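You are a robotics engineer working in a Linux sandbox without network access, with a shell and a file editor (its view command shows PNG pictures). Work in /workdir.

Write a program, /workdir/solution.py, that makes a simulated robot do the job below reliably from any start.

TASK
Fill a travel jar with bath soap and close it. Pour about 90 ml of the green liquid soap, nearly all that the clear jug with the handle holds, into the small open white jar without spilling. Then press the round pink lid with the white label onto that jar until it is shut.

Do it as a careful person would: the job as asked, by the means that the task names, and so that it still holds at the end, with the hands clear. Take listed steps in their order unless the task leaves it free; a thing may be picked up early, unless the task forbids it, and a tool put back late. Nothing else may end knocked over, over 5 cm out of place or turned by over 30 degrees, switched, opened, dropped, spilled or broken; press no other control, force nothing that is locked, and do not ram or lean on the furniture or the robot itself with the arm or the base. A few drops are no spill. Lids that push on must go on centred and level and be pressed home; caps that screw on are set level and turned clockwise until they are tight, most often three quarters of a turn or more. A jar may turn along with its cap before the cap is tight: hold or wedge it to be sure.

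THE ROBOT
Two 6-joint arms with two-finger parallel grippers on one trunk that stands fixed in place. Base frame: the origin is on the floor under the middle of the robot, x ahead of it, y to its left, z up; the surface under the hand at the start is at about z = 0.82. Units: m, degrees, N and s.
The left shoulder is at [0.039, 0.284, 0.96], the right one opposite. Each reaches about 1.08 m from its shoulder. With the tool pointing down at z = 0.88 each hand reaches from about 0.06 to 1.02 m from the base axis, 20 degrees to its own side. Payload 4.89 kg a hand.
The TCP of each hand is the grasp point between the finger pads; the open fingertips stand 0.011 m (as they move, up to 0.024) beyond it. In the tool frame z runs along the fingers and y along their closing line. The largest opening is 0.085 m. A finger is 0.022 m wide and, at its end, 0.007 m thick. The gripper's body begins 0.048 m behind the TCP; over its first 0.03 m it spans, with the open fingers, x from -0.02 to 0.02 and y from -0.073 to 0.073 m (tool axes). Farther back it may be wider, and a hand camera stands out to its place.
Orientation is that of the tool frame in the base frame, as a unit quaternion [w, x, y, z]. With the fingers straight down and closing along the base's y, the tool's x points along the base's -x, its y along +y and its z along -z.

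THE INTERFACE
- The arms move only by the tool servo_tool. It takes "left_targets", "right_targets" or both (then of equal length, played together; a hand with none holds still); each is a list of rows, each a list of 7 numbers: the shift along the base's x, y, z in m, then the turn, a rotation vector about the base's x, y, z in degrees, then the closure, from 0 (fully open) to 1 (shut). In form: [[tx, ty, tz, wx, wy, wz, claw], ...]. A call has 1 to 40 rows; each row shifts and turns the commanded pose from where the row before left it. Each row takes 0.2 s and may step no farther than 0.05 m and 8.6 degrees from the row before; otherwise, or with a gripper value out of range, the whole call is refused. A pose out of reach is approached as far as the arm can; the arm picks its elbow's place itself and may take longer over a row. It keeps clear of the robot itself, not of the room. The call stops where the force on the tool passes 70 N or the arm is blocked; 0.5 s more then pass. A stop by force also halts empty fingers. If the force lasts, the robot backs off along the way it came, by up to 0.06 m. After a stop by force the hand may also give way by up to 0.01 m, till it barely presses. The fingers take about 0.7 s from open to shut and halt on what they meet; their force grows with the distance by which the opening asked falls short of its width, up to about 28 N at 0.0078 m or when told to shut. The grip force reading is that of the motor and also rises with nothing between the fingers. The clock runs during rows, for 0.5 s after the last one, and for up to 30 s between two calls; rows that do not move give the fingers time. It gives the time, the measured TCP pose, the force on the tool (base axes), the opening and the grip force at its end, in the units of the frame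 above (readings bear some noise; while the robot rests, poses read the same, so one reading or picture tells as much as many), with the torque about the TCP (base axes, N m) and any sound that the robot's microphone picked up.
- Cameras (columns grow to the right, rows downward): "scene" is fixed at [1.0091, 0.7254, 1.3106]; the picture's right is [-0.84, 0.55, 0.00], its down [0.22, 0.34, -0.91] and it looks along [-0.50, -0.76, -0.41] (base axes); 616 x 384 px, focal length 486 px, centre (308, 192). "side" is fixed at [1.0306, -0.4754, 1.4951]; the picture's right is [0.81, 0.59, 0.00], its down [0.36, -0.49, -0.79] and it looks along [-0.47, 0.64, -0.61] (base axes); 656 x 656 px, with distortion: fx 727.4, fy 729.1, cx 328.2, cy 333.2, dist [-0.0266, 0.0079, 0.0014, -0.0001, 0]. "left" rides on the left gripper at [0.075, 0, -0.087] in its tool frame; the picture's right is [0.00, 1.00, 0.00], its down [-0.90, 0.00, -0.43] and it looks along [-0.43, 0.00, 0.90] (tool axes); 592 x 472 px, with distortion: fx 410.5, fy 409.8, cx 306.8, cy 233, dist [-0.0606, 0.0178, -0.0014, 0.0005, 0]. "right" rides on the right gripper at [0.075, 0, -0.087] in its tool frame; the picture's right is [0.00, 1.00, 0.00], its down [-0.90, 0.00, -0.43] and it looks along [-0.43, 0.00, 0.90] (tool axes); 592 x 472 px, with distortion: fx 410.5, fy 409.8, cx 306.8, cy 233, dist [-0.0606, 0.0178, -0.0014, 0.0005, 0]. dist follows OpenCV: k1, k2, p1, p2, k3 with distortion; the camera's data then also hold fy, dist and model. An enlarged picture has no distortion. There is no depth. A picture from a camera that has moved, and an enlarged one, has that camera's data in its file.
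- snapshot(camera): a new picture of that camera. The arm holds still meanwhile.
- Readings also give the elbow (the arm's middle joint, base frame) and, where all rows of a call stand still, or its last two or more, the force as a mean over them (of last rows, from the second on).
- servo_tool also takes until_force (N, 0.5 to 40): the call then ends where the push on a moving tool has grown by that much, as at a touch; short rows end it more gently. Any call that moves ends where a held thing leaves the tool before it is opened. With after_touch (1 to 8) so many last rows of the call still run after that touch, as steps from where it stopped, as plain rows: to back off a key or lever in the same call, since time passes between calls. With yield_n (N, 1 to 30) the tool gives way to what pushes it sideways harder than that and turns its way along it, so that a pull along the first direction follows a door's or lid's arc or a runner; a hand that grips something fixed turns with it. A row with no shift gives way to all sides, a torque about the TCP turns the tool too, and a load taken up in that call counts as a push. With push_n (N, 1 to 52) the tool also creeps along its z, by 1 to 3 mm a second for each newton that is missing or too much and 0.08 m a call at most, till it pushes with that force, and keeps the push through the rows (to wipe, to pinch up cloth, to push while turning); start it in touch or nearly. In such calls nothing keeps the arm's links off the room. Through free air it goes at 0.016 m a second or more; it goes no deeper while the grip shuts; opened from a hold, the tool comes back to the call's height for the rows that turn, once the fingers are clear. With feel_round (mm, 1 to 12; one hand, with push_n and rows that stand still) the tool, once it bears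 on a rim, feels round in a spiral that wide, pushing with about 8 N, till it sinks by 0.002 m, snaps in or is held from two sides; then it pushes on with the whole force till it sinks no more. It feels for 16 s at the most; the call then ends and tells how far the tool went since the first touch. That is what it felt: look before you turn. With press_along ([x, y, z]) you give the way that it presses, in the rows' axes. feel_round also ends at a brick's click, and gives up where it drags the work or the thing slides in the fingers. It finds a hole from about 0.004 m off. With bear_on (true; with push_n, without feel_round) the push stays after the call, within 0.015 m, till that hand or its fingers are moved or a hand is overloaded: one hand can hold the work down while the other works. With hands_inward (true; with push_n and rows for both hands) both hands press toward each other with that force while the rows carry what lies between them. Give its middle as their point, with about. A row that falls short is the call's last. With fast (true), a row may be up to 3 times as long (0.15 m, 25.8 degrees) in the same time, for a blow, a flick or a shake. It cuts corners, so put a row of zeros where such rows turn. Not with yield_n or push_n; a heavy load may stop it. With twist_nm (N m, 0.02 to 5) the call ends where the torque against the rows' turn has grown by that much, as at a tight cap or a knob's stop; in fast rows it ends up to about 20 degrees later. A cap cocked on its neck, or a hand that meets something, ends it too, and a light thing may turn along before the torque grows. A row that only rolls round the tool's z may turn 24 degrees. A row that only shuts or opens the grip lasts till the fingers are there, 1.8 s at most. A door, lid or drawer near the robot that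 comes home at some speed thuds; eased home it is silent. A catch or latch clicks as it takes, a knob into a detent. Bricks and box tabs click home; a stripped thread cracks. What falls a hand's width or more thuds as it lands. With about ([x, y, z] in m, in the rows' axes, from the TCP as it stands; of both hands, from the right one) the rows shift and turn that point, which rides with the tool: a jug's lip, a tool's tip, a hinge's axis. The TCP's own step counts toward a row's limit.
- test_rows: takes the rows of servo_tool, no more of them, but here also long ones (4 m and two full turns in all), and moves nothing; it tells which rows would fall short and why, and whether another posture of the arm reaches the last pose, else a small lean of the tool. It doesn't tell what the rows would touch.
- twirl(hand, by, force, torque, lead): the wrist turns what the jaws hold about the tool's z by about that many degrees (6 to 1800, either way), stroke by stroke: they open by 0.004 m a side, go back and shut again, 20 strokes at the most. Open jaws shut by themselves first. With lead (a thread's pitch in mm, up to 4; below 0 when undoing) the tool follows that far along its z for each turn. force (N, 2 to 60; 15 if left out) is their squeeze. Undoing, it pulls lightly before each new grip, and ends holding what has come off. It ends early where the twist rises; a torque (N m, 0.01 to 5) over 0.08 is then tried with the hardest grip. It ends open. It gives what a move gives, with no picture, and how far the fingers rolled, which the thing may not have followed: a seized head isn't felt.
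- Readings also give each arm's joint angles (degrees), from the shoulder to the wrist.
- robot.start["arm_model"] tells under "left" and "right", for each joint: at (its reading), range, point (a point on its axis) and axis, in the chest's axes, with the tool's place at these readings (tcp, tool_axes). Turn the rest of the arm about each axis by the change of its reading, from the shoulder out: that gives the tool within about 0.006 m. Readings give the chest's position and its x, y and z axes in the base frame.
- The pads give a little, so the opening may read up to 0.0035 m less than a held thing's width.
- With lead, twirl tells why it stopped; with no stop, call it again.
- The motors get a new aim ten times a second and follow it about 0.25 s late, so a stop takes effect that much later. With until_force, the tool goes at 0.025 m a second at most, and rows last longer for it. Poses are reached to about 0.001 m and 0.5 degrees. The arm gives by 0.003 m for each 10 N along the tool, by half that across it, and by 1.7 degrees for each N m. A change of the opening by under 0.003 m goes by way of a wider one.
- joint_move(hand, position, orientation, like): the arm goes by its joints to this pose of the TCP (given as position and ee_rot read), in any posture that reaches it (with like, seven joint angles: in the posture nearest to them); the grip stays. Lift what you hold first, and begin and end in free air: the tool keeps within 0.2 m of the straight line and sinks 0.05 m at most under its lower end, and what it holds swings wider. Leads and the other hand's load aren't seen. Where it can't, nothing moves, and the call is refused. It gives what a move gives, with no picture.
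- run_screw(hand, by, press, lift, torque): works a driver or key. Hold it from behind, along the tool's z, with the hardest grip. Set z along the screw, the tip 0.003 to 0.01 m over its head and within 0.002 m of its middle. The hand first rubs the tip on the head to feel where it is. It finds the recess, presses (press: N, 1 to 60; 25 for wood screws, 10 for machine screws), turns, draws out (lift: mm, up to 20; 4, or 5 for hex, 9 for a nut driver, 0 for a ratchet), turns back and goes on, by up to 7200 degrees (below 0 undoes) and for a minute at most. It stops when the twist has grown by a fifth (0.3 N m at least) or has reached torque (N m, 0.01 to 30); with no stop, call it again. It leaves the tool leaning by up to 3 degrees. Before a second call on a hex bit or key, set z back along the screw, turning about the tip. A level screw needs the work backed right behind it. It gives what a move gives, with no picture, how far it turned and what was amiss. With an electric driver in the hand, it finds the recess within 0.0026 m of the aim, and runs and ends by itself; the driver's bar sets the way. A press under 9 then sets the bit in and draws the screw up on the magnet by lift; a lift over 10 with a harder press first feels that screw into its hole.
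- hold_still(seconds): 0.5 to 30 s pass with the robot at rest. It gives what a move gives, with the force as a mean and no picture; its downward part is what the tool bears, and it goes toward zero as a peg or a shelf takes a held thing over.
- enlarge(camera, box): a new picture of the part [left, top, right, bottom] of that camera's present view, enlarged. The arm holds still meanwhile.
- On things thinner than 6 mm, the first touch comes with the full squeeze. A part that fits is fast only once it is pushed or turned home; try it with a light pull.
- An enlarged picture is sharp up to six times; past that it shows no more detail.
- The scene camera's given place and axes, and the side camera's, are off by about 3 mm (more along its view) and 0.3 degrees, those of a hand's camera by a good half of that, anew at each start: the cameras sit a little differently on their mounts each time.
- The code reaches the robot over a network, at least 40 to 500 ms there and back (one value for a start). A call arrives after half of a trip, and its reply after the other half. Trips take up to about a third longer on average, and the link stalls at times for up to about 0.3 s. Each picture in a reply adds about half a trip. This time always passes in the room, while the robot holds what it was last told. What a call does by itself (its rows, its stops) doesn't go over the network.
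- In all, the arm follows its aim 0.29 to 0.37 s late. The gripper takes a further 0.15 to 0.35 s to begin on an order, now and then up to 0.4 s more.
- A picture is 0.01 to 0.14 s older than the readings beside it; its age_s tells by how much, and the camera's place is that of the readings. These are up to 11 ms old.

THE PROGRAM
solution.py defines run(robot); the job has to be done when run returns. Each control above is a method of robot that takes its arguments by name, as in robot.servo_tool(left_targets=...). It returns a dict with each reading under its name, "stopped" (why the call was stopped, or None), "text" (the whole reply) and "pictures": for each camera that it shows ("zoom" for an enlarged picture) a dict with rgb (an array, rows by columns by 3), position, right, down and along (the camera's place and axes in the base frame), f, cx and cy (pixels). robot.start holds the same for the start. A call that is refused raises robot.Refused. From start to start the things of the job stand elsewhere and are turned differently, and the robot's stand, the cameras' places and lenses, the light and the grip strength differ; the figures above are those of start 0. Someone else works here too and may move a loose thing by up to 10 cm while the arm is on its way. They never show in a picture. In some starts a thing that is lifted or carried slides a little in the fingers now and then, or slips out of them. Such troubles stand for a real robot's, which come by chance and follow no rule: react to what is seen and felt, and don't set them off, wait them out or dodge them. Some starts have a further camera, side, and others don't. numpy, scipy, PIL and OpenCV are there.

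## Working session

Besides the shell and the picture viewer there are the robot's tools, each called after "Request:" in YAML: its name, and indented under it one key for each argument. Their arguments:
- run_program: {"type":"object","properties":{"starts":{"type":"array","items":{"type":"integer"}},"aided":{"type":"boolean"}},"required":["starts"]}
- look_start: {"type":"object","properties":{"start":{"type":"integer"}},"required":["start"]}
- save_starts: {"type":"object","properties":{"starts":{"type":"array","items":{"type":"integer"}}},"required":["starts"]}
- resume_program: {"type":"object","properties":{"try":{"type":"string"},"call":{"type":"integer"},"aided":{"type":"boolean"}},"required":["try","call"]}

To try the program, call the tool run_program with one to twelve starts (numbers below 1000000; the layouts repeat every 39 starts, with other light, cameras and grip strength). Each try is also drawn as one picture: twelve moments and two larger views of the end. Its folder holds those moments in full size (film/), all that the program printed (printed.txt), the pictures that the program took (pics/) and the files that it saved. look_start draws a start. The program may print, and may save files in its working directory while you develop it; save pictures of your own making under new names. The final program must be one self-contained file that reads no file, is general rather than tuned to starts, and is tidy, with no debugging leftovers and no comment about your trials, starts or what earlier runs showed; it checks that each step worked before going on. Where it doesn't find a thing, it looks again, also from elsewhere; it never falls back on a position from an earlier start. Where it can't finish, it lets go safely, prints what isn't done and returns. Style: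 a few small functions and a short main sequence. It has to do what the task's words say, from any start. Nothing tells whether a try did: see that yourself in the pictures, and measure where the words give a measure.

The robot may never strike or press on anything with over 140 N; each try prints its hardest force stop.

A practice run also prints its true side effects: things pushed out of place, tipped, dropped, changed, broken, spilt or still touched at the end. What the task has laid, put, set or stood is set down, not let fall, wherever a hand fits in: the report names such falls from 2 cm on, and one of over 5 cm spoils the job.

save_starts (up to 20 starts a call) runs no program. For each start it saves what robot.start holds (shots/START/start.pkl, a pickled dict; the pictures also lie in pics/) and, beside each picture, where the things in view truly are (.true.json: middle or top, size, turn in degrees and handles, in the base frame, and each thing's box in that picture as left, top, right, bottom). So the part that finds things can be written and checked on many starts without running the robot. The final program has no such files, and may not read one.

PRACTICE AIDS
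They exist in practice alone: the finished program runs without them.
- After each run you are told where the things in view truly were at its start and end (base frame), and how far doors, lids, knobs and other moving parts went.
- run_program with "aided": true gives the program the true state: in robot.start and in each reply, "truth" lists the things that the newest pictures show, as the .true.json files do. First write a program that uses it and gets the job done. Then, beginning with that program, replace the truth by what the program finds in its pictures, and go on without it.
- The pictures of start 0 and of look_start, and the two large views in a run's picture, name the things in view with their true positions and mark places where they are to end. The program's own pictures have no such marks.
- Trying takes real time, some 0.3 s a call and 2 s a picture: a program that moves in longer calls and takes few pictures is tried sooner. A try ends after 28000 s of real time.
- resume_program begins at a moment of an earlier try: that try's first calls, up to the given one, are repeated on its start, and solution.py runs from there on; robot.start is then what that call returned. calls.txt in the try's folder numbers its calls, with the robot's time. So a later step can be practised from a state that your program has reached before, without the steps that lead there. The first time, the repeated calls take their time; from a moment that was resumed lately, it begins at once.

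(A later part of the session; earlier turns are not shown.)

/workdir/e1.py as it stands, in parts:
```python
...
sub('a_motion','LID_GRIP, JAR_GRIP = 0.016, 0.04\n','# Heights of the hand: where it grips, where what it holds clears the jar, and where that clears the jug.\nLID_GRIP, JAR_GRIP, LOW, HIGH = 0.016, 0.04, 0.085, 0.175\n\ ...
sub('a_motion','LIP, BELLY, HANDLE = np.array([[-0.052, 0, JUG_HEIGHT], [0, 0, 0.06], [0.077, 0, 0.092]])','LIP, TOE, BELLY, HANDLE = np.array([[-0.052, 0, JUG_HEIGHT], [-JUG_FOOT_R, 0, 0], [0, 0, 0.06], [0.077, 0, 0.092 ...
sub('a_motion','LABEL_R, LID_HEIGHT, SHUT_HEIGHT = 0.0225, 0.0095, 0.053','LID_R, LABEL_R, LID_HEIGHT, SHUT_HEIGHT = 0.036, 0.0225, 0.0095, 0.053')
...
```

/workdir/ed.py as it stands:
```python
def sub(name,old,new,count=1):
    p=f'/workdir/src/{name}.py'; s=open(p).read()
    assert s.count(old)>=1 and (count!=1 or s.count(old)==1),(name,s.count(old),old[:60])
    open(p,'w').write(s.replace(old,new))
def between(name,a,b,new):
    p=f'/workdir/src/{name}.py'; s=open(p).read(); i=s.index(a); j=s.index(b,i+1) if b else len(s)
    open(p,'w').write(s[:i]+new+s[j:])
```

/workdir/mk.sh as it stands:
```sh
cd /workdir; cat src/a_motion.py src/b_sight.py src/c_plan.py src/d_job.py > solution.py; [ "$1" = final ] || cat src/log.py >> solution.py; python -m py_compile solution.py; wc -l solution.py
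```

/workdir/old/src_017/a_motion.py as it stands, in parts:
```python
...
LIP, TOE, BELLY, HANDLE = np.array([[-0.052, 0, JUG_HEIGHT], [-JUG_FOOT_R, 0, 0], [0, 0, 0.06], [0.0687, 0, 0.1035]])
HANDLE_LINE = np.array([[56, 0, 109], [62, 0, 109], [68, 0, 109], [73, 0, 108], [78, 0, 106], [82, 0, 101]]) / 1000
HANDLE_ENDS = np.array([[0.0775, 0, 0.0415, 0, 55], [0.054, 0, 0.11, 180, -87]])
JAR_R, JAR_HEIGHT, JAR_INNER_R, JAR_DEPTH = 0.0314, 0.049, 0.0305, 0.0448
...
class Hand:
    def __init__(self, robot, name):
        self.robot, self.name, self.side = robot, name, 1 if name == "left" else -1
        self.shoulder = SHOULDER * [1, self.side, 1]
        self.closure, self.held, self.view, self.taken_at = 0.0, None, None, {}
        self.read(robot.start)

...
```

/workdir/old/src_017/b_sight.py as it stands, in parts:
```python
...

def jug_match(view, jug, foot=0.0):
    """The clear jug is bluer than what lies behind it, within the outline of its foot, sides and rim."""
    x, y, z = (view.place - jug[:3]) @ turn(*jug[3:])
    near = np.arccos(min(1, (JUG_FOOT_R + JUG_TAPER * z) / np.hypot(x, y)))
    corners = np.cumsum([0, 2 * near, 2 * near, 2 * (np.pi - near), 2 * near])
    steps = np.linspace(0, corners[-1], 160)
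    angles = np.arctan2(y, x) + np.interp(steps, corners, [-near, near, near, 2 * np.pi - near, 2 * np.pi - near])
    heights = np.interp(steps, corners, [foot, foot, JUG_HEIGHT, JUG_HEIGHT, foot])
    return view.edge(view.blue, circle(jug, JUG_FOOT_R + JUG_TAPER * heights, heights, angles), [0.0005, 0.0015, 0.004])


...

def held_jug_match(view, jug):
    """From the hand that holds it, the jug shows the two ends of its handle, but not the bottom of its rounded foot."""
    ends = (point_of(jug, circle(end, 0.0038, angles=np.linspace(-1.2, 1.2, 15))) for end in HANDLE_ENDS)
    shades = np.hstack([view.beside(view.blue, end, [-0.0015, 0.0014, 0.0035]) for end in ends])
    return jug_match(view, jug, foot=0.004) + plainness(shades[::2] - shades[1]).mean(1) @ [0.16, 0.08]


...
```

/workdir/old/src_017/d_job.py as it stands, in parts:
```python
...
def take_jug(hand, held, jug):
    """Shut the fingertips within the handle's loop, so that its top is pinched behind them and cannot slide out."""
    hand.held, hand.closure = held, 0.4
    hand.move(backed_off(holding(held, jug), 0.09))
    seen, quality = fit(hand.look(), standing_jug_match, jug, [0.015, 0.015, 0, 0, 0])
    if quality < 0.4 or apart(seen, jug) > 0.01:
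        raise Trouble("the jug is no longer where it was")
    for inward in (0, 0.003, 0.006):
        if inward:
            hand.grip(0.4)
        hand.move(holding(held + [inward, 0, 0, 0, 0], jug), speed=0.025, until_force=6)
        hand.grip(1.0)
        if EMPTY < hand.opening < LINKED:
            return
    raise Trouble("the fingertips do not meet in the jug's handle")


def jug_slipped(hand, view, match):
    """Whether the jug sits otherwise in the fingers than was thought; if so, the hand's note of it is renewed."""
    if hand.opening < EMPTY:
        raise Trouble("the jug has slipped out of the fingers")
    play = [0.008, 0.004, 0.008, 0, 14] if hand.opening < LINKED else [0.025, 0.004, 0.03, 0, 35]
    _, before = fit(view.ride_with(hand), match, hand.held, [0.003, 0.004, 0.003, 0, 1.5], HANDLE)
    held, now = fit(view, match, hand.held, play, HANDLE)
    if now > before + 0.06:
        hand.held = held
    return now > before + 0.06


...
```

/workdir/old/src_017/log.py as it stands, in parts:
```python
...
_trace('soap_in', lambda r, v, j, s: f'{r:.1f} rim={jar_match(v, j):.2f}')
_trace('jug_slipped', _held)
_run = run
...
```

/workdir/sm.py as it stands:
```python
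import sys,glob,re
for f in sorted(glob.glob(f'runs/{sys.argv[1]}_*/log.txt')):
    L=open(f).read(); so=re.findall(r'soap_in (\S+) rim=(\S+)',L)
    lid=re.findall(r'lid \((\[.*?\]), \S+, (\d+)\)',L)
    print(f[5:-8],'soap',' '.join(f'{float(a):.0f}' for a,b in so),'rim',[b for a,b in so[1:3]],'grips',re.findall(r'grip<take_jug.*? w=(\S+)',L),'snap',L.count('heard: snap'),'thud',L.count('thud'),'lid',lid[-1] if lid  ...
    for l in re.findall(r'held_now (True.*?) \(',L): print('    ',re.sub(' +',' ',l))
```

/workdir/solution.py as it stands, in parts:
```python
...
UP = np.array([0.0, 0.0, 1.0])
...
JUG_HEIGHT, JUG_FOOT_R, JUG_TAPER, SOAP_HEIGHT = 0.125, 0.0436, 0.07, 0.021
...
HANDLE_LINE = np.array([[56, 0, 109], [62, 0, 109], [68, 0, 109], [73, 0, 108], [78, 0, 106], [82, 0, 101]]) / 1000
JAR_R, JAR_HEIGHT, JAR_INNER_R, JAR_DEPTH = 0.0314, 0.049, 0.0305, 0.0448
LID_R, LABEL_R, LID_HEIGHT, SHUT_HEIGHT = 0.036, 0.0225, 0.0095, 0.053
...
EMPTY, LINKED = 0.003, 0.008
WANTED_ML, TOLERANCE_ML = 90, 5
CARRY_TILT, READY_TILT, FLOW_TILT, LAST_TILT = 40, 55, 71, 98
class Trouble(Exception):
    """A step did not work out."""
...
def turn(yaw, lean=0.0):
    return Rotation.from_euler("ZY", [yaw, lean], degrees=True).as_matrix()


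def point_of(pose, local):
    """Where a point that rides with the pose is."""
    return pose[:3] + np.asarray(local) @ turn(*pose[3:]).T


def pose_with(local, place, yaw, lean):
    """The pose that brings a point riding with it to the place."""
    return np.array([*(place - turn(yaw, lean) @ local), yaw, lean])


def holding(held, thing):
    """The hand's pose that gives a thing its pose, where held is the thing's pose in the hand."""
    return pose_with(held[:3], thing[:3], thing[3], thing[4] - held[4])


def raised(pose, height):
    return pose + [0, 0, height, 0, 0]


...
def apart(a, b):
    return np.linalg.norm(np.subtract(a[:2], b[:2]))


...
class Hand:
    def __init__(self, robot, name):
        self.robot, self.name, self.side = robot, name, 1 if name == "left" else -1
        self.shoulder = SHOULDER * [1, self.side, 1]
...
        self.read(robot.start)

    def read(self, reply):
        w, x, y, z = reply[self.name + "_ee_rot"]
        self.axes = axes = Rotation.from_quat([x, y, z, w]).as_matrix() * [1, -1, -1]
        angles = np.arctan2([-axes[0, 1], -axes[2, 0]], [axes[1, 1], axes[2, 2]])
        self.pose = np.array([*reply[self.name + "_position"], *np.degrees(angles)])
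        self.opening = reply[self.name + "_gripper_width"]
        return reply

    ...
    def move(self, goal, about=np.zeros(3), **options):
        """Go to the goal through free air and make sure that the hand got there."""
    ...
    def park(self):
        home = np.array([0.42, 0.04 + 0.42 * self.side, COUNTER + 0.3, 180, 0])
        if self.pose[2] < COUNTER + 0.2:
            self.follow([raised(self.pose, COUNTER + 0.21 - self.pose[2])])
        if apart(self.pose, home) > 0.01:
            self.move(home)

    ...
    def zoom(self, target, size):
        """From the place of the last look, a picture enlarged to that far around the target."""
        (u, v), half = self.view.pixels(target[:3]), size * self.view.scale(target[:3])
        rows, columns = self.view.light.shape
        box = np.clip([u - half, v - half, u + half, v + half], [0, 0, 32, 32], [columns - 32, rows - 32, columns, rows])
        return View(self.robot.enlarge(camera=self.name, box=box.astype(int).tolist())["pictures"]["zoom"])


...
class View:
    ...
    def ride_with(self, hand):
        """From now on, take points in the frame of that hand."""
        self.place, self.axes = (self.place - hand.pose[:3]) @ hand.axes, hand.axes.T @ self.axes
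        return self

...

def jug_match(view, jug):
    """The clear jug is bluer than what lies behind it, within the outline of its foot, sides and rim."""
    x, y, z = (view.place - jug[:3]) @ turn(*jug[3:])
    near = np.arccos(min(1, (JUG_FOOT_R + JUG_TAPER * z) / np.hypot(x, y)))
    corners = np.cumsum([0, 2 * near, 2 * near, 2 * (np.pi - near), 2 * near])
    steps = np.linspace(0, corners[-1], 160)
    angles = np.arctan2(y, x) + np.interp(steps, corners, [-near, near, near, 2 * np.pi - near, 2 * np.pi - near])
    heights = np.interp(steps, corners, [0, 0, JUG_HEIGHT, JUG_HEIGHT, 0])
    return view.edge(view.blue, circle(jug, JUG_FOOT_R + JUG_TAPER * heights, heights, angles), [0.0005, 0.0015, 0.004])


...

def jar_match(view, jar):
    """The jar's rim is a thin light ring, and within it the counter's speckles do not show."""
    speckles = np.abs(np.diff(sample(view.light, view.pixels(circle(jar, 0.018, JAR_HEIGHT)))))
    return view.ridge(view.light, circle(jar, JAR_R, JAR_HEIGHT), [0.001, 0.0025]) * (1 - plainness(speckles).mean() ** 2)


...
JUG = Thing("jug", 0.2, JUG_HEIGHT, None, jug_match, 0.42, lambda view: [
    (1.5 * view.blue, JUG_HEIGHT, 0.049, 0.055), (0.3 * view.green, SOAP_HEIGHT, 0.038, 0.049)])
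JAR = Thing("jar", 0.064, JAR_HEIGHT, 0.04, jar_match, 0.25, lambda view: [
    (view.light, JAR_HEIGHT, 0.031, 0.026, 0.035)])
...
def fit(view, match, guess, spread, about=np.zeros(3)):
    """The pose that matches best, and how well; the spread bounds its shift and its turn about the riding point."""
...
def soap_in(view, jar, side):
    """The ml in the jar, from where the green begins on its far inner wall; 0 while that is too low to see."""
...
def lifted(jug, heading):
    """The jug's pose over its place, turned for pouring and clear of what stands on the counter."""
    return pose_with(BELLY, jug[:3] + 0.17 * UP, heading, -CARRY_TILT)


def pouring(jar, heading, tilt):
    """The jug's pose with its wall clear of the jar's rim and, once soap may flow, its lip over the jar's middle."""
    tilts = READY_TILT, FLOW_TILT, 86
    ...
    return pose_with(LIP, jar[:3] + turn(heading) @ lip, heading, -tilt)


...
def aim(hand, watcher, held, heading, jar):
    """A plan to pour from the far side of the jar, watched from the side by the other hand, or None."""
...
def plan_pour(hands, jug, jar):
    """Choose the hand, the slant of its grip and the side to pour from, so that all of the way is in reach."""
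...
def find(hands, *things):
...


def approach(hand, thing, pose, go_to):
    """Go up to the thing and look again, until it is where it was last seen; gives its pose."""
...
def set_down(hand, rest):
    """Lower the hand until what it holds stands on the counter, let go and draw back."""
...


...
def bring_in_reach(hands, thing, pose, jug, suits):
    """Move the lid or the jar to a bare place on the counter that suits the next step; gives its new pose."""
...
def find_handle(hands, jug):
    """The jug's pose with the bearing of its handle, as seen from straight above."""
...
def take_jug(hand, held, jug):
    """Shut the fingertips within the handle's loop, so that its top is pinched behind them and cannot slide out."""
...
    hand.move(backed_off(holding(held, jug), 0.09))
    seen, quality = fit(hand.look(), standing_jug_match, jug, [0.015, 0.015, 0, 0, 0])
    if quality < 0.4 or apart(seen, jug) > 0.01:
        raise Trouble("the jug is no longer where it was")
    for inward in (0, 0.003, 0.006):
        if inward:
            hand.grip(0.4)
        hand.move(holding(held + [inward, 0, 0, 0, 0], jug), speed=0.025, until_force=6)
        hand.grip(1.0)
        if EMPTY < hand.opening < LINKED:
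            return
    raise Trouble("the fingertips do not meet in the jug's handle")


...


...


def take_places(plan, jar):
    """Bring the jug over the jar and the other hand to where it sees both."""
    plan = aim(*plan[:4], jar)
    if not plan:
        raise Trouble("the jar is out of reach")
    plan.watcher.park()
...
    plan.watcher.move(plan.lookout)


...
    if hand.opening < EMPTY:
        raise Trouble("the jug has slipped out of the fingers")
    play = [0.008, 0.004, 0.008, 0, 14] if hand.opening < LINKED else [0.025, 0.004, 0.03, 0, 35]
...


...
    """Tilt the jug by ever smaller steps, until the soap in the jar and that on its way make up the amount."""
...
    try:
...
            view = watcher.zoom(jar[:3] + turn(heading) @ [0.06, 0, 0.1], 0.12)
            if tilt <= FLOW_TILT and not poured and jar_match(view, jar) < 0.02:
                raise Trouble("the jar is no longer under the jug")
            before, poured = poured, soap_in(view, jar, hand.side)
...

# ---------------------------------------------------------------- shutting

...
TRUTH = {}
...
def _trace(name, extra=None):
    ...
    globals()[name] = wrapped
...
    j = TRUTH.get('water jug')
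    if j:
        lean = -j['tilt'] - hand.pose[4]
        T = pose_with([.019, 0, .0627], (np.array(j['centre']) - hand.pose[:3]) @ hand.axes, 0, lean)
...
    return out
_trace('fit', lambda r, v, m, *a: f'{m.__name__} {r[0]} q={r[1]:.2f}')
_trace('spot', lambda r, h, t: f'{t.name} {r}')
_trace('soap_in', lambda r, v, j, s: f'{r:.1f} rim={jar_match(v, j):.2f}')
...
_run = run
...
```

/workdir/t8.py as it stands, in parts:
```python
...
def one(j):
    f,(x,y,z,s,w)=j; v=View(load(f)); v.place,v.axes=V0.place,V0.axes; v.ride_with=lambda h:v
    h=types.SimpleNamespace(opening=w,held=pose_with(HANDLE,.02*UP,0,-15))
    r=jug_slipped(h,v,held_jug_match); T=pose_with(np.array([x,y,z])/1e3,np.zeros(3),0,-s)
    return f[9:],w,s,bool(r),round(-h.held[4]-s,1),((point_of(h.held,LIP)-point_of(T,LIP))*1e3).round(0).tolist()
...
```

View /tmp/m.png

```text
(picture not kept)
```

```bash
cd /workdir && diff -rq src old/src_017; python - <<'E'
import glob,re,numpy as np
D=[]
for f in glob.glob('runs/01[58]_*/log.txt'):
    q=re.findall(r'fit jug_match \[.*?\] q=(\S+) .*\n +fit jug_match \[.*?\] q=(\S+) .*\n +jug_slipped',open(f).read()); q=np.array(q,float); D.append((f[5:-8],q[:,0].min(),(q[:,1]-q[:,0]).max().round(2)))
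print(*[f'{a} {b} {c};' for a,b,c in sorted(D)])
from ed import *
between('a_motion','HANDLE_ENDS =','JAR_R, JAR_H','')
sub('a_motion','LIP, TOE, BELLY, HANDLE = np.array([[-0.052, 0, JUG_HEIGHT], [-JUG_FOOT_R, 0, 0], [0, 0, 0.06],','LIP, BELLY, HANDLE = np.array([[-0.052, 0, JUG_HEIGHT], [0, 0, 0.06],')
sub('b_sight','def jug_match(view, jug, foot=0.0):','def jug_match(view, jug):')
sub('b_sight','[foot, foot, JUG_HEIGHT, JUG_HEIGHT, foot]','[0, 0, JUG_HEIGHT, JUG_HEIGHT, 0]')
between('b_sight','def held_jug_match','def jar_match','')
between('d_job','def jug_slipped','# ---------------------------------------------------------------- shutting','''def carry(hand, held, jug):
    hand.move(holding(held, jug), point_of(held, BELLY), speed=0.1, spin=30)


def check_hold(hand):
    if not EMPTY < hand.opening < LINKED:
        raise Trouble("the jug has slipped in the fingers")


def take_places(plan, jar):
    """Bring the jug over the jar and the other hand to where it sees both."""
    plan = aim(*plan[:4], jar)
    if not plan:
        raise Trouble("the jar is out of reach")
    plan.watcher.park()
    carry(plan.hand, plan.held, pouring(jar, plan.heading, READY_TILT))
    check_hold(plan.hand)
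    plan.watcher.move(plan.lookout)


def held_now(hand, held, view):
    """The jug's pose in the hand: as it was, unless the other hand's picture plainly shows that it has slid."""
    if hand.opening < EMPTY:
        raise Trouble("the jug has slipped out of the fingers")
    play = [0.008, 0.004, 0.008, 0, 14] if hand.opening < LINKED else [0.025, 0.004, 0.03, 0, 35]
    _, as_it_was = fit(view.ride_with(hand), jug_match, held, [0.003, 0.004, 0.003, 0, 1.5], HANDLE)
    slid, quality = fit(view, jug_match, held, play, HANDLE)
    return slid if quality > as_it_was + 0.06 else held


def pour(plan, jar, poured):
    """Tilt the jug by ever smaller steps, until the soap in the jar and that on its way make up the amount."""
    (hand, watcher, held, heading, _), tilt = plan, READY_TILT
    try:
        while tilt < LAST_TILT:
            view = watcher.zoom(jar[:3] + turn(heading) @ [0.06, 0, 0.1], 0.12)
            if tilt <= FLOW_TILT and not poured and jar_match(view, jar) < 0.02:
                raise Trouble("the jar is no longer under the jug")
            before, poured = poured, soap_in(view, jar, hand.side)
            missing = WANTED_ML - poured - np.clip(poured - before, 2, 16)
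            if missing <= 0:
                break
            held = held_now(hand, held, view)
            tilt += 8 if tilt < FLOW_TILT else np.clip(missing / 16, 0.3, 2.5)
            hand.move(holding(held, pouring(jar, heading, tilt)), speed=0.05, spin=10)
    finally:
        for back in (min(tilt, FLOW_TILT), READY_TILT):
            hand.move(holding(held, pouring(jar, heading, back)), point_of(held, LIP), speed=0.05, spin=15)


def fill_up(plan, jar):
    """Pour, and top up if need be, until a close look shows the amount in the jar."""
    jar = approach(plan.watcher, JAR, jar, lambda jar: take_places(plan, jar))
    for _ in range(4):
        poured = soap_in(plan.watcher.zoom(raised(jar, JAR_HEIGHT), 0.05), jar, plan.hand.side)
        if poured > WANTED_ML - TOLERANCE_ML:
            print(f"The jar holds about {poured:.0f} ml.")
            return
        pour(plan, jar, poured)
    raise Trouble("too little soap has come into the jar")


def fill_jar(hands):
    """Pour the soap into the jar and put the jug back; gives the jug's pose."""
    jug, jar = find(hands, JUG, JAR)
    jug = find_handle(hands, jug)
    if not plan_pour(hands, jug, jar):
        jar = bring_in_reach(hands, JAR, jar, jug, lambda to: apart(to, jug) > 0.21 and plan_pour(hands, jug, to))
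    hand, watcher, held, heading, _ = plan = plan_pour(hands, jug, jar)
    take_jug(hand, held, jug)
    home = hand.taken_at.setdefault(JUG, jug)
    way_back = [raised(home, 0.06), raised(home, 0.025)]
    try:
        carry(hand, held, raised(jug, 0.06))
        check_hold(hand)
        way_back.insert(0, lifted(home, heading))
        carry(hand, held, lifted(jug, heading))
        check_hold(hand)
        fill_up(plan, jar)
    finally:
        watcher.park()
        if hand.opening > EMPTY:
            for pose in way_back:
                carry(hand, held, pose)
            set_down(hand, holding(held, home))
    return home


''')
sub('d_job','hand.held, hand.closure = held, 0.4','hand.closure = 0.4')
sub('a_motion','self.closure, self.held, self.view, self.taken_at = 0.0, None, None, {}','self.closure, self.view, self.taken_at = 0.0, None, {}')
between('log','def _held','_trace(\'fit\'','''def _held(r, hand, held, view):
    out = f"{r is not held} held {((point_of(r, HANDLE) - 0.02 * UP) * 1e3).round(1)} {r[4]:.1f} w={hand.opening}"
    j = TRUTH.get('water jug')
    if j:
        lean = -j['tilt'] - hand.pose[4]
        T = pose_with([.019, 0, .0627], (np.array(j['centre']) - hand.pose[:3]) @ hand.axes, 0, lean)
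        out += f" true {((point_of(T, HANDLE) - 0.02 * UP) * 1e3).round(1)} {lean:.1f} tilt {j['tilt']}"
    return out
''')
sub('log',"_trace('jug_slipped', _held)","_trace('held_now', _held)")
E
sed -i 's/jug_slipped/held_now/' sm.py; sh mk.sh; python -m pyflakes solution.py 2>&1 | head
```

```text
015_start0 0.56 0.01; 015_start2 0.46 0.03; 015_start23 0.48 0.01; 015_start47 0.36 0.1; 015_start5 0.47 0.0; 015_start7 0.45 0.01; 018_start40 0.52 0.01; 018_start42 0.49 0.04; 018_start48 0.5 0.0; 018_start49 0.45 0.01; 018_start50 0.5 0.02; 018_start51 0.53 0.0; 018_start52 0.44 0.0; 018_start53 0.5 0.0; 018_start56 0.5 0.0; 018_start57 0.49 0.01; 018_start58 0.53 0.01; 018_start59 0.5 0.03;
843 solution.py
python3.13: No module named pyflakes
```

```bash
cd /workdir && cat mk.sh && wc -l src/*.py && cat src/a_motion.py src/b_sight.py
```

```text
cd /workdir; cat src/a_motion.py src/b_sight.py src/c_plan.py src/d_job.py > solution.py; [ "$1" = final ] || cat src/log.py >> solution.py; python -m py_compile solution.py; wc -l solution.py
  175 src/a_motion.py
  176 src/b_sight.py
   87 src/c_plan.py
  337 src/d_job.py
   68 src/log.py
  843 total
"""Pour 90 ml of soap from the jug into the jar, put the jug back and press the lid onto the jar.

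A pose is (x, y, z, yaw, lean). In a hand's own frame z points from the fingers up to the wrist and
x to the camera's side; yaw is the bearing of that side, and lean tips the wrist towards it.
"""
import itertools
from collections import namedtuple

import cv2
import numpy as np
from scipy import ndimage, optimize
from scipy.spatial.transform import Rotation

COUNTER = 0.82
UP = np.array([0.0, 0.0, 1.0])
AROUND = np.radians(np.arange(0, 360, 4))

# The robot.
CAMERA, CAMERA_LEAN = np.array([0.075, 0.0, 0.087]), 25.5
SHOULDER = np.array([0.06, 0.42, 0.96])
REACH, WRIST_ASIDE, WRIST_AHEAD, TOOL, FINGERTIP = 0.807, 0.134, 0.1, 0.242, 0.024

# The things. A thing's pose is that of the middle of its foot; the jug's x points to its handle.
JUG_HEIGHT, JUG_FOOT_R, JUG_TAPER, SOAP_HEIGHT = 0.125, 0.0436, 0.07, 0.021
LIP, BELLY, HANDLE = np.array([[-0.052, 0, JUG_HEIGHT], [0, 0, 0.06], [0.0687, 0, 0.1035]])
HANDLE_LINE = np.array([[56, 0, 109], [62, 0, 109], [68, 0, 109], [73, 0, 108], [78, 0, 106], [82, 0, 101]]) / 1000
JAR_R, JAR_HEIGHT, JAR_INNER_R, JAR_DEPTH = 0.0314, 0.049, 0.0305, 0.0448
LID_R, LABEL_R, LID_HEIGHT, SHUT_HEIGHT = 0.036, 0.0225, 0.0095, 0.053

# Heights of the hand: where what it holds clears the jar, and where that clears the jug.
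LOW, HIGH = 0.085, 0.175

# Openings: with nothing in the hand, and the most at which the fingertips still bar the handle's loop.
EMPTY, LINKED = 0.003, 0.008

WANTED_ML, TOLERANCE_ML = 90, 5
CARRY_TILT, READY_TILT, FLOW_TILT, LAST_TILT = 40, 55, 71, 98


class Trouble(Exception):
    """A step did not work out."""


# ---------------------------------------------------------------- poses and moves

def turn(yaw, lean=0.0):
    return Rotation.from_euler("ZY", [yaw, lean], degrees=True).as_matrix()


def point_of(pose, local):
    """Where a point that rides with the pose is."""
    return pose[:3] + np.asarray(local) @ turn(*pose[3:]).T


def pose_with(local, place, yaw, lean):
    """The pose that brings a point riding with it to the place."""
    return np.array([*(place - turn(yaw, lean) @ local), yaw, lean])


def holding(held, thing):
    """The hand's pose that gives a thing its pose, where held is the thing's pose in the hand."""
    return pose_with(held[:3], thing[:3], thing[3], thing[4] - held[4])


def raised(pose, height):
    return pose + [0, 0, height, 0, 0]


def backed_off(pose, distance):
    return np.array([*point_of(pose, distance * UP), *pose[3:]])


def apart(a, b):
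    return np.linalg.norm(np.subtract(a[:2], b[:2]))


def view_pose(target, distance, bearing, slant):
    """The pose whose camera sees the target from that way, above the fingers in the picture."""
    return pose_with(CAMERA, target[:3] + distance * turn(bearing, slant) @ UP, bearing, slant - CAMERA_LEAN + 7.5)


def over(grip, height):
    """The pose above an upright grip from which the camera sees its place past what the fingers hold."""
    return np.array([*point_of(grip, [-0.032, 0, COUNTER + height - grip[2]]), *grip[3:]])


class Hand:
    def __init__(self, robot, name):
        self.robot, self.name, self.side = robot, name, 1 if name == "left" else -1
        self.shoulder = SHOULDER * [1, self.side, 1]
        self.closure, self.view, self.taken_at = 0.0, None, {}
        self.read(robot.start)

    def read(self, reply):
        w, x, y, z = reply[self.name + "_ee_rot"]
        self.axes = axes = Rotation.from_quat([x, y, z, w]).as_matrix() * [1, -1, -1]
        angles = np.arctan2([-axes[0, 1], -axes[2, 0]], [axes[1, 1], axes[2, 2]])
        self.pose = np.array([*reply[self.name + "_position"], *np.degrees(angles)])
        self.opening = reply[self.name + "_gripper_width"]
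        return reply

    def swing(self, pose):
        """The bearing of the upright plane in which the arm works at this pose."""
        x, y, _ = point_of(pose, TOOL * UP) - self.shoulder
        return np.degrees(np.arctan2(y, x) + self.side * np.arcsin(min(1, WRIST_ASIDE / np.hypot(x, y))))

    def unwound(self, pose):
        """The pose with its yaw within the scant turn that the wrist has."""
        start = self.swing(pose)
        return np.array([*pose[:3], start + np.clip((pose[3] - start) % 360, 6, 354), pose[4]])

    def forearm_end(self, pose):
        ahead = np.cross(turn(self.swing(pose))[:, 1], turn(*pose[3:])[:, 2])
        return point_of(pose, TOOL * UP) - WRIST_AHEAD * ahead / np.linalg.norm(ahead)

    def reaches(self, *poses):
        return all(0.2 < np.linalg.norm(self.forearm_end(pose) - self.shoulder) < REACH for pose in poses)

    def path(self, start, goal, about):
        """Poses from start to goal along which the riding point 'about' goes straight."""
        ends = [np.array([*point_of(pose, about), *self.unwound(pose)[3:]]) for pose in (start, goal)]
        count = 2 + int(np.abs(ends[1] - ends[0])[3:].max() / 12)
        return [pose_with(about, step[:3], *step[3:]) for step in np.linspace(*ends, count)[1:]]

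    def play(self, rows, **options):
        for first in range(0, len(rows), 40):
            reply = self.read(self.robot.servo_tool(**{self.name + "_targets": rows[first:first + 40]}, **options))
            if reply["stopped"]:
                break
        return reply

    def follow(self, poses, speed=0.2, spin=40.0, **options):
        """Go through the poses at that many m and degrees a second; gives the last reply."""
        rows, place, axes = [], self.pose[:3], self.axes
        for pose in poses:
            shift = pose[:3] - place
            twist = Rotation.from_matrix(turn(*pose[3:]) @ axes.T).as_rotvec(degrees=True)
            count = 1 + int(5 * max(np.linalg.norm(shift) / speed, np.linalg.norm(twist) / spin))
            rows += [[*(shift / count).tolist(), *(twist / count).tolist(), self.closure]] * count
            place, axes = pose[:3], turn(*pose[3:])
        return self.play(rows, **options)

    def move(self, goal, about=np.zeros(3), **options):
        """Go to the goal through free air and make sure that the hand got there."""
        for _ in range(3):
            path = self.path(self.pose, goal, about)
            stopped = self.follow(path, **options)["stopped"]
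            if stopped:
                raise Trouble(f"the {self.name} hand was held up: {stopped}")
            if np.abs(self.pose - path[-1])[:3].max() < 0.004 and np.abs(self.axes - turn(*path[-1][3:])).max() < 0.04:
                return
        raise Trouble(f"the {self.name} hand does not reach {goal.round(2)}")

    def grip(self, closure):
        self.closure = closure
        self.play([[0, 0, 0, 0, 0, 0, closure]] * 2)

    def park(self):
        home = np.array([0.42, 0.04 + 0.42 * self.side, COUNTER + 0.3, 180, 0])
        if self.pose[2] < COUNTER + 0.2:
            self.follow([raised(self.pose, COUNTER + 0.21 - self.pose[2])])
        if apart(self.pose, home) > 0.01:
            self.move(home)

    def look(self):
        self.view = View(self.robot.snapshot(camera=self.name)["pictures"][self.name])
        return self.view

    def zoom(self, target, size):
        """From the place of the last look, a picture enlarged to that far around the target."""
        (u, v), half = self.view.pixels(target[:3]), size * self.view.scale(target[:3])
        rows, columns = self.view.light.shape
        box = np.clip([u - half, v - half, u + half, v + half], [0, 0, 32, 32], [columns - 32, rows - 32, columns, rows])
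        return View(self.robot.enlarge(camera=self.name, box=box.astype(int).tolist())["pictures"]["zoom"])


# ---------------------------------------------------------------- seeing

class View:
    """A picture as four shades, each scaled so that a step of 1 is plain to see."""

    def __init__(self, picture):
        self.lens, self.place = picture, np.array(picture["position"])
        self.axes = np.array([picture[name] for name in ("right", "down", "along")]).T
        red, green, blue = cv2.split(np.log(cv2.GaussianBlur(np.float32(picture["rgb"]), (0, 0), 0.7) + 10))
        self.light, self.pink = green / 0.06, (red - green) / 0.3
        self.green, self.blue = (green - red) / 0.03, (blue - red) / 0.04
        self.blue[green < np.percentile(green, 75) - 0.85] = np.nan

    def ride_with(self, hand):
        """From now on, take points in the frame of that hand."""
        self.place, self.axes = (self.place - hand.pose[:3]) @ hand.axes, hand.axes.T @ self.axes
        return self

    def pixels(self, points):
        x, y, depth = np.moveaxis((points - self.place) @ self.axes, -1, 0)
        x, y = np.clip([x, y] / np.maximum(depth, 1e-3), -1.5, 1.5)
        k1, k2, p1, p2, k3 = self.lens.get("dist", [0] * 5)
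        rr = x * x + y * y
        gain = 1 + rr * (k1 + rr * (k2 + rr * k3)) + 2 * (p1 * y + p2 * x)
        return np.array([self.lens["cx"] + self.lens["f"] * (x * gain + p2 * rr),
                         self.lens["cy"] + self.lens.get("fy", self.lens["f"]) * (y * gain + p1 * rr)])

    def scale(self, points):
        """Pixels to the metre at those points."""
        return self.lens["f"] / np.maximum((points - self.place) @ self.axes[:, 2], 1e-3)

    def beside(self, shade, curve, offsets):
        """The shade along a curve of the room, at each of the offsets to its right as seen from here."""
        pixels = self.pixels(curve)
        du, dv = np.gradient(pixels, axis=1)
        normals = np.array([-dv, du]) / (np.hypot(du, dv) + 1e-9) * self.scale(curve)
        return sample(shade, pixels[:, None] + normals[:, None] * np.reshape(offsets, (-1, 1)))

    def edge(self, shade, curve, widths):
        """How well the shade falls off to the right of the curve, from -1 to 1."""
        left, right = np.split(self.beside(shade, curve, np.outer([-1, 1], widths)), 2)
        return plainness(left - right).mean()

    def ridge(self, shade, curve, widths):
        """How well the shade falls off to both sides of the curve, from -1 to 1."""
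        left, middle, right = np.split(self.beside(shade, curve, np.outer([-1, 0, 1], widths)), 3)
        return plainness(middle - np.maximum(left, right)).mean()


def sample(shade, pixels):
    return ndimage.map_coordinates(shade, pixels[::-1] - 0.5, order=1, cval=np.nan)


def plainness(step):
    return np.tanh(np.where(np.isnan(step), 0, step))


def circle(pose, radius, height=0.0, angles=AROUND):
    return point_of(pose, np.stack(np.broadcast_arrays(radius * np.cos(angles), radius * np.sin(angles), height), -1))


def jug_match(view, jug):
    """The clear jug is bluer than what lies behind it, within the outline of its foot, sides and rim."""
    x, y, z = (view.place - jug[:3]) @ turn(*jug[3:])
    near = np.arccos(min(1, (JUG_FOOT_R + JUG_TAPER * z) / np.hypot(x, y)))
    corners = np.cumsum([0, 2 * near, 2 * near, 2 * (np.pi - near), 2 * near])
    steps = np.linspace(0, corners[-1], 160)
    angles = np.arctan2(y, x) + np.interp(steps, corners, [-near, near, near, 2 * np.pi - near, 2 * np.pi - near])
    heights = np.interp(steps, corners, [0, 0, JUG_HEIGHT, JUG_HEIGHT, 0])
    return view.edge(view.blue, circle(jug, JUG_FOOT_R + JUG_TAPER * heights, heights, angles), [0.0005, 0.0015, 0.004])


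def standing_jug_match(view, jug):
    """While the jug stands, the soap in it is a green disc."""
    return jug_match(view, jug) + view.edge(view.green, circle(jug, 0.043, SOAP_HEIGHT), [0.001, 0.003])


def handle_match(view, jug):
    """From above, the top of the handle is a blue stroke."""
    return view.ridge(view.blue, point_of(jug, HANDLE_LINE), [0.005, 0.008])


def jar_match(view, jar):
    """The jar's rim is a thin light ring, and within it the counter's speckles do not show."""
    speckles = np.abs(np.diff(sample(view.light, view.pixels(circle(jar, 0.018, JAR_HEIGHT)))))
    return view.ridge(view.light, circle(jar, JAR_R, JAR_HEIGHT), [0.001, 0.0025]) * (1 - plainness(speckles).mean() ** 2)


def full_jar_match(view, jar):
    return jar_match(view, jar) - view.edge(view.pink, circle(jar, JAR_INNER_R, 0.036), [0.003]) / 2


def lid_match(view, lid):
    """The lid's label is a white disc on pink."""
    return -view.edge(view.pink, circle(lid, LABEL_R, LID_HEIGHT), [0.0003, 0.001, 0.004])


def shut_jar_match(view, jar):
    return lid_match(view, backed_off(jar, SHUT_HEIGHT - LID_HEIGHT))


def upturned_lid_match(view, lid):
    return view.edge(view.pink, circle(lid, LID_R, 0.8 * LID_HEIGHT), [0.001, 0.004])


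# Each of a thing's rings has a shade, a height, its radius and the radii of the rings that it stands out from.
Thing = namedtuple("Thing", "name width height grip_height match votes rings")
JUG = Thing("jug", 0.2, JUG_HEIGHT, None, jug_match, 0.42, lambda view: [
    (1.5 * view.blue, JUG_HEIGHT, 0.049, 0.055), (0.3 * view.green, SOAP_HEIGHT, 0.038, 0.049)])
JAR = Thing("jar", 0.064, JAR_HEIGHT, 0.04, jar_match, 0.25, lambda view: [
    (view.light, JAR_HEIGHT, 0.031, 0.026, 0.035)])
SHUT_JAR = Thing("jar", 2 * LID_R, SHUT_HEIGHT, 0.04, shut_jar_match, 0.45, lambda view: [
    (view.pink, SHUT_HEIGHT, 0.03, 0.018, 0.043)])
LID = Thing("lid", 2 * LID_R, LID_HEIGHT, 0.016, lid_match, 0.45, lambda view: [
    (view.pink, LID_HEIGHT, 0.03, 0.018, 0.043)])
UPTURNED_LID = LID._replace(match=upturned_lid_match, votes=0.6, rings=lambda view: [
    (view.pink, LID_HEIGHT, 0.03, 0.043), (view.pink, LID_HEIGHT, 0.018, 0.043)])
FULL_JAR = JAR._replace(match=full_jar_match)
LID_ON_JAR = SHUT_JAR._replace(name="lid", grip_height=0.059)

GRID_STEP = 0.0015
GRID = np.dstack(np.broadcast_arrays(*np.ogrid[0.4:1.05:GRID_STEP, -0.55:0.6:GRID_STEP], COUNTER))


def ring_votes(view, shade, height, *radii):
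    """For each place on the counter, how well a ring of the first radius stands out from rings of the others."""
    flat, votes = sample(shade, view.pixels(GRID + height * UP)), []
    for angle in AROUND[::2]:
        shifts = np.rint(np.outer(radii, [np.cos(angle), np.sin(angle)]) / GRID_STEP).astype(int)
        ring, *others = (np.roll(flat, shift, (0, 1)) for shift in shifts)
        votes.append(plainness(ring - np.max(others, 0)))
    return np.mean(votes, 0)


def fit(view, match, guess, spread, about=np.zeros(3)):
    """The pose that matches best, and how well; the spread bounds its shift and its turn about the riding point."""
    free, middle = np.diag(spread)[np.nonzero(spread)], np.array([*point_of(guess, about), *guess[3:]])

    def pose(step):
        x, y, z, yaw, lean = middle + step @ free
        return pose_with(about, [x, y, z], yaw, lean)

    best = optimize.differential_evolution(lambda step: -match(view, pose(step)), [(-1, 1)] * len(free), strategy="randtobest1bin",
                                           popsize=20, maxiter=60, tol=0.003, recombination=0.95, polish=False, seed=0)
    return pose(best.x), -best.fun


def spot(hand, thing):
    """The thing's pose if the hand's last look shows it and an enlarged picture bears that out, else None."""
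    votes = np.min([ring_votes(hand.view, *ring) for ring in thing.rings(hand.view)], 0)
    peaks = (votes > thing.votes) & (votes == ndimage.maximum_filter(votes, 21))
    for place in GRID[peaks][np.argsort(-votes[peaks])[:3]]:
        view = hand.zoom(place + thing.height * UP, 0.7 * thing.width)
        pose, quality = fit(view, thing.match, np.array([*place, 0, 0]), [0.004, 0.004, 0, 0, 0])
        if quality > 0.35:
            return pose
    return None


def bare_places(view):
    """Poses on the counter with nothing around them, those right before the robot first."""
    flat = sample(view.blue, view.pixels(GRID))
    room = GRID_STEP * ndimage.distance_transform_edt(np.abs(flat - np.nanmedian(flat)) < 1.2)
    places = GRID[::16, ::16][room[::16, ::16] > 0.07]
    return sorted((np.array([*place, 0, 0]) for place in places), key=lambda place: apart(place, (0.65, 0)))


def soap_in(view, jar, side):
    """The ml in the jar, from where the green begins on its far inner wall; 0 while that is too low to see."""
    x, y, _ = jar[:3] - view.place
    angles, depths = np.arctan2(y, x) + side * np.radians(np.arange(20, 50)), np.arange(0.002, 0.04, 0.0001)
    pink = np.median(sample(view.pink, view.pixels(circle(jar, JAR_INNER_R, JAR_HEIGHT - depths[:, None], angles))), 1)
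    green = pink < pink[:20].max() - 0.27
    return np.pi * JAR_INNER_R ** 2 * (JAR_DEPTH - depths[green.argmax()]) * 1e6 if green.any() else 0.0
```

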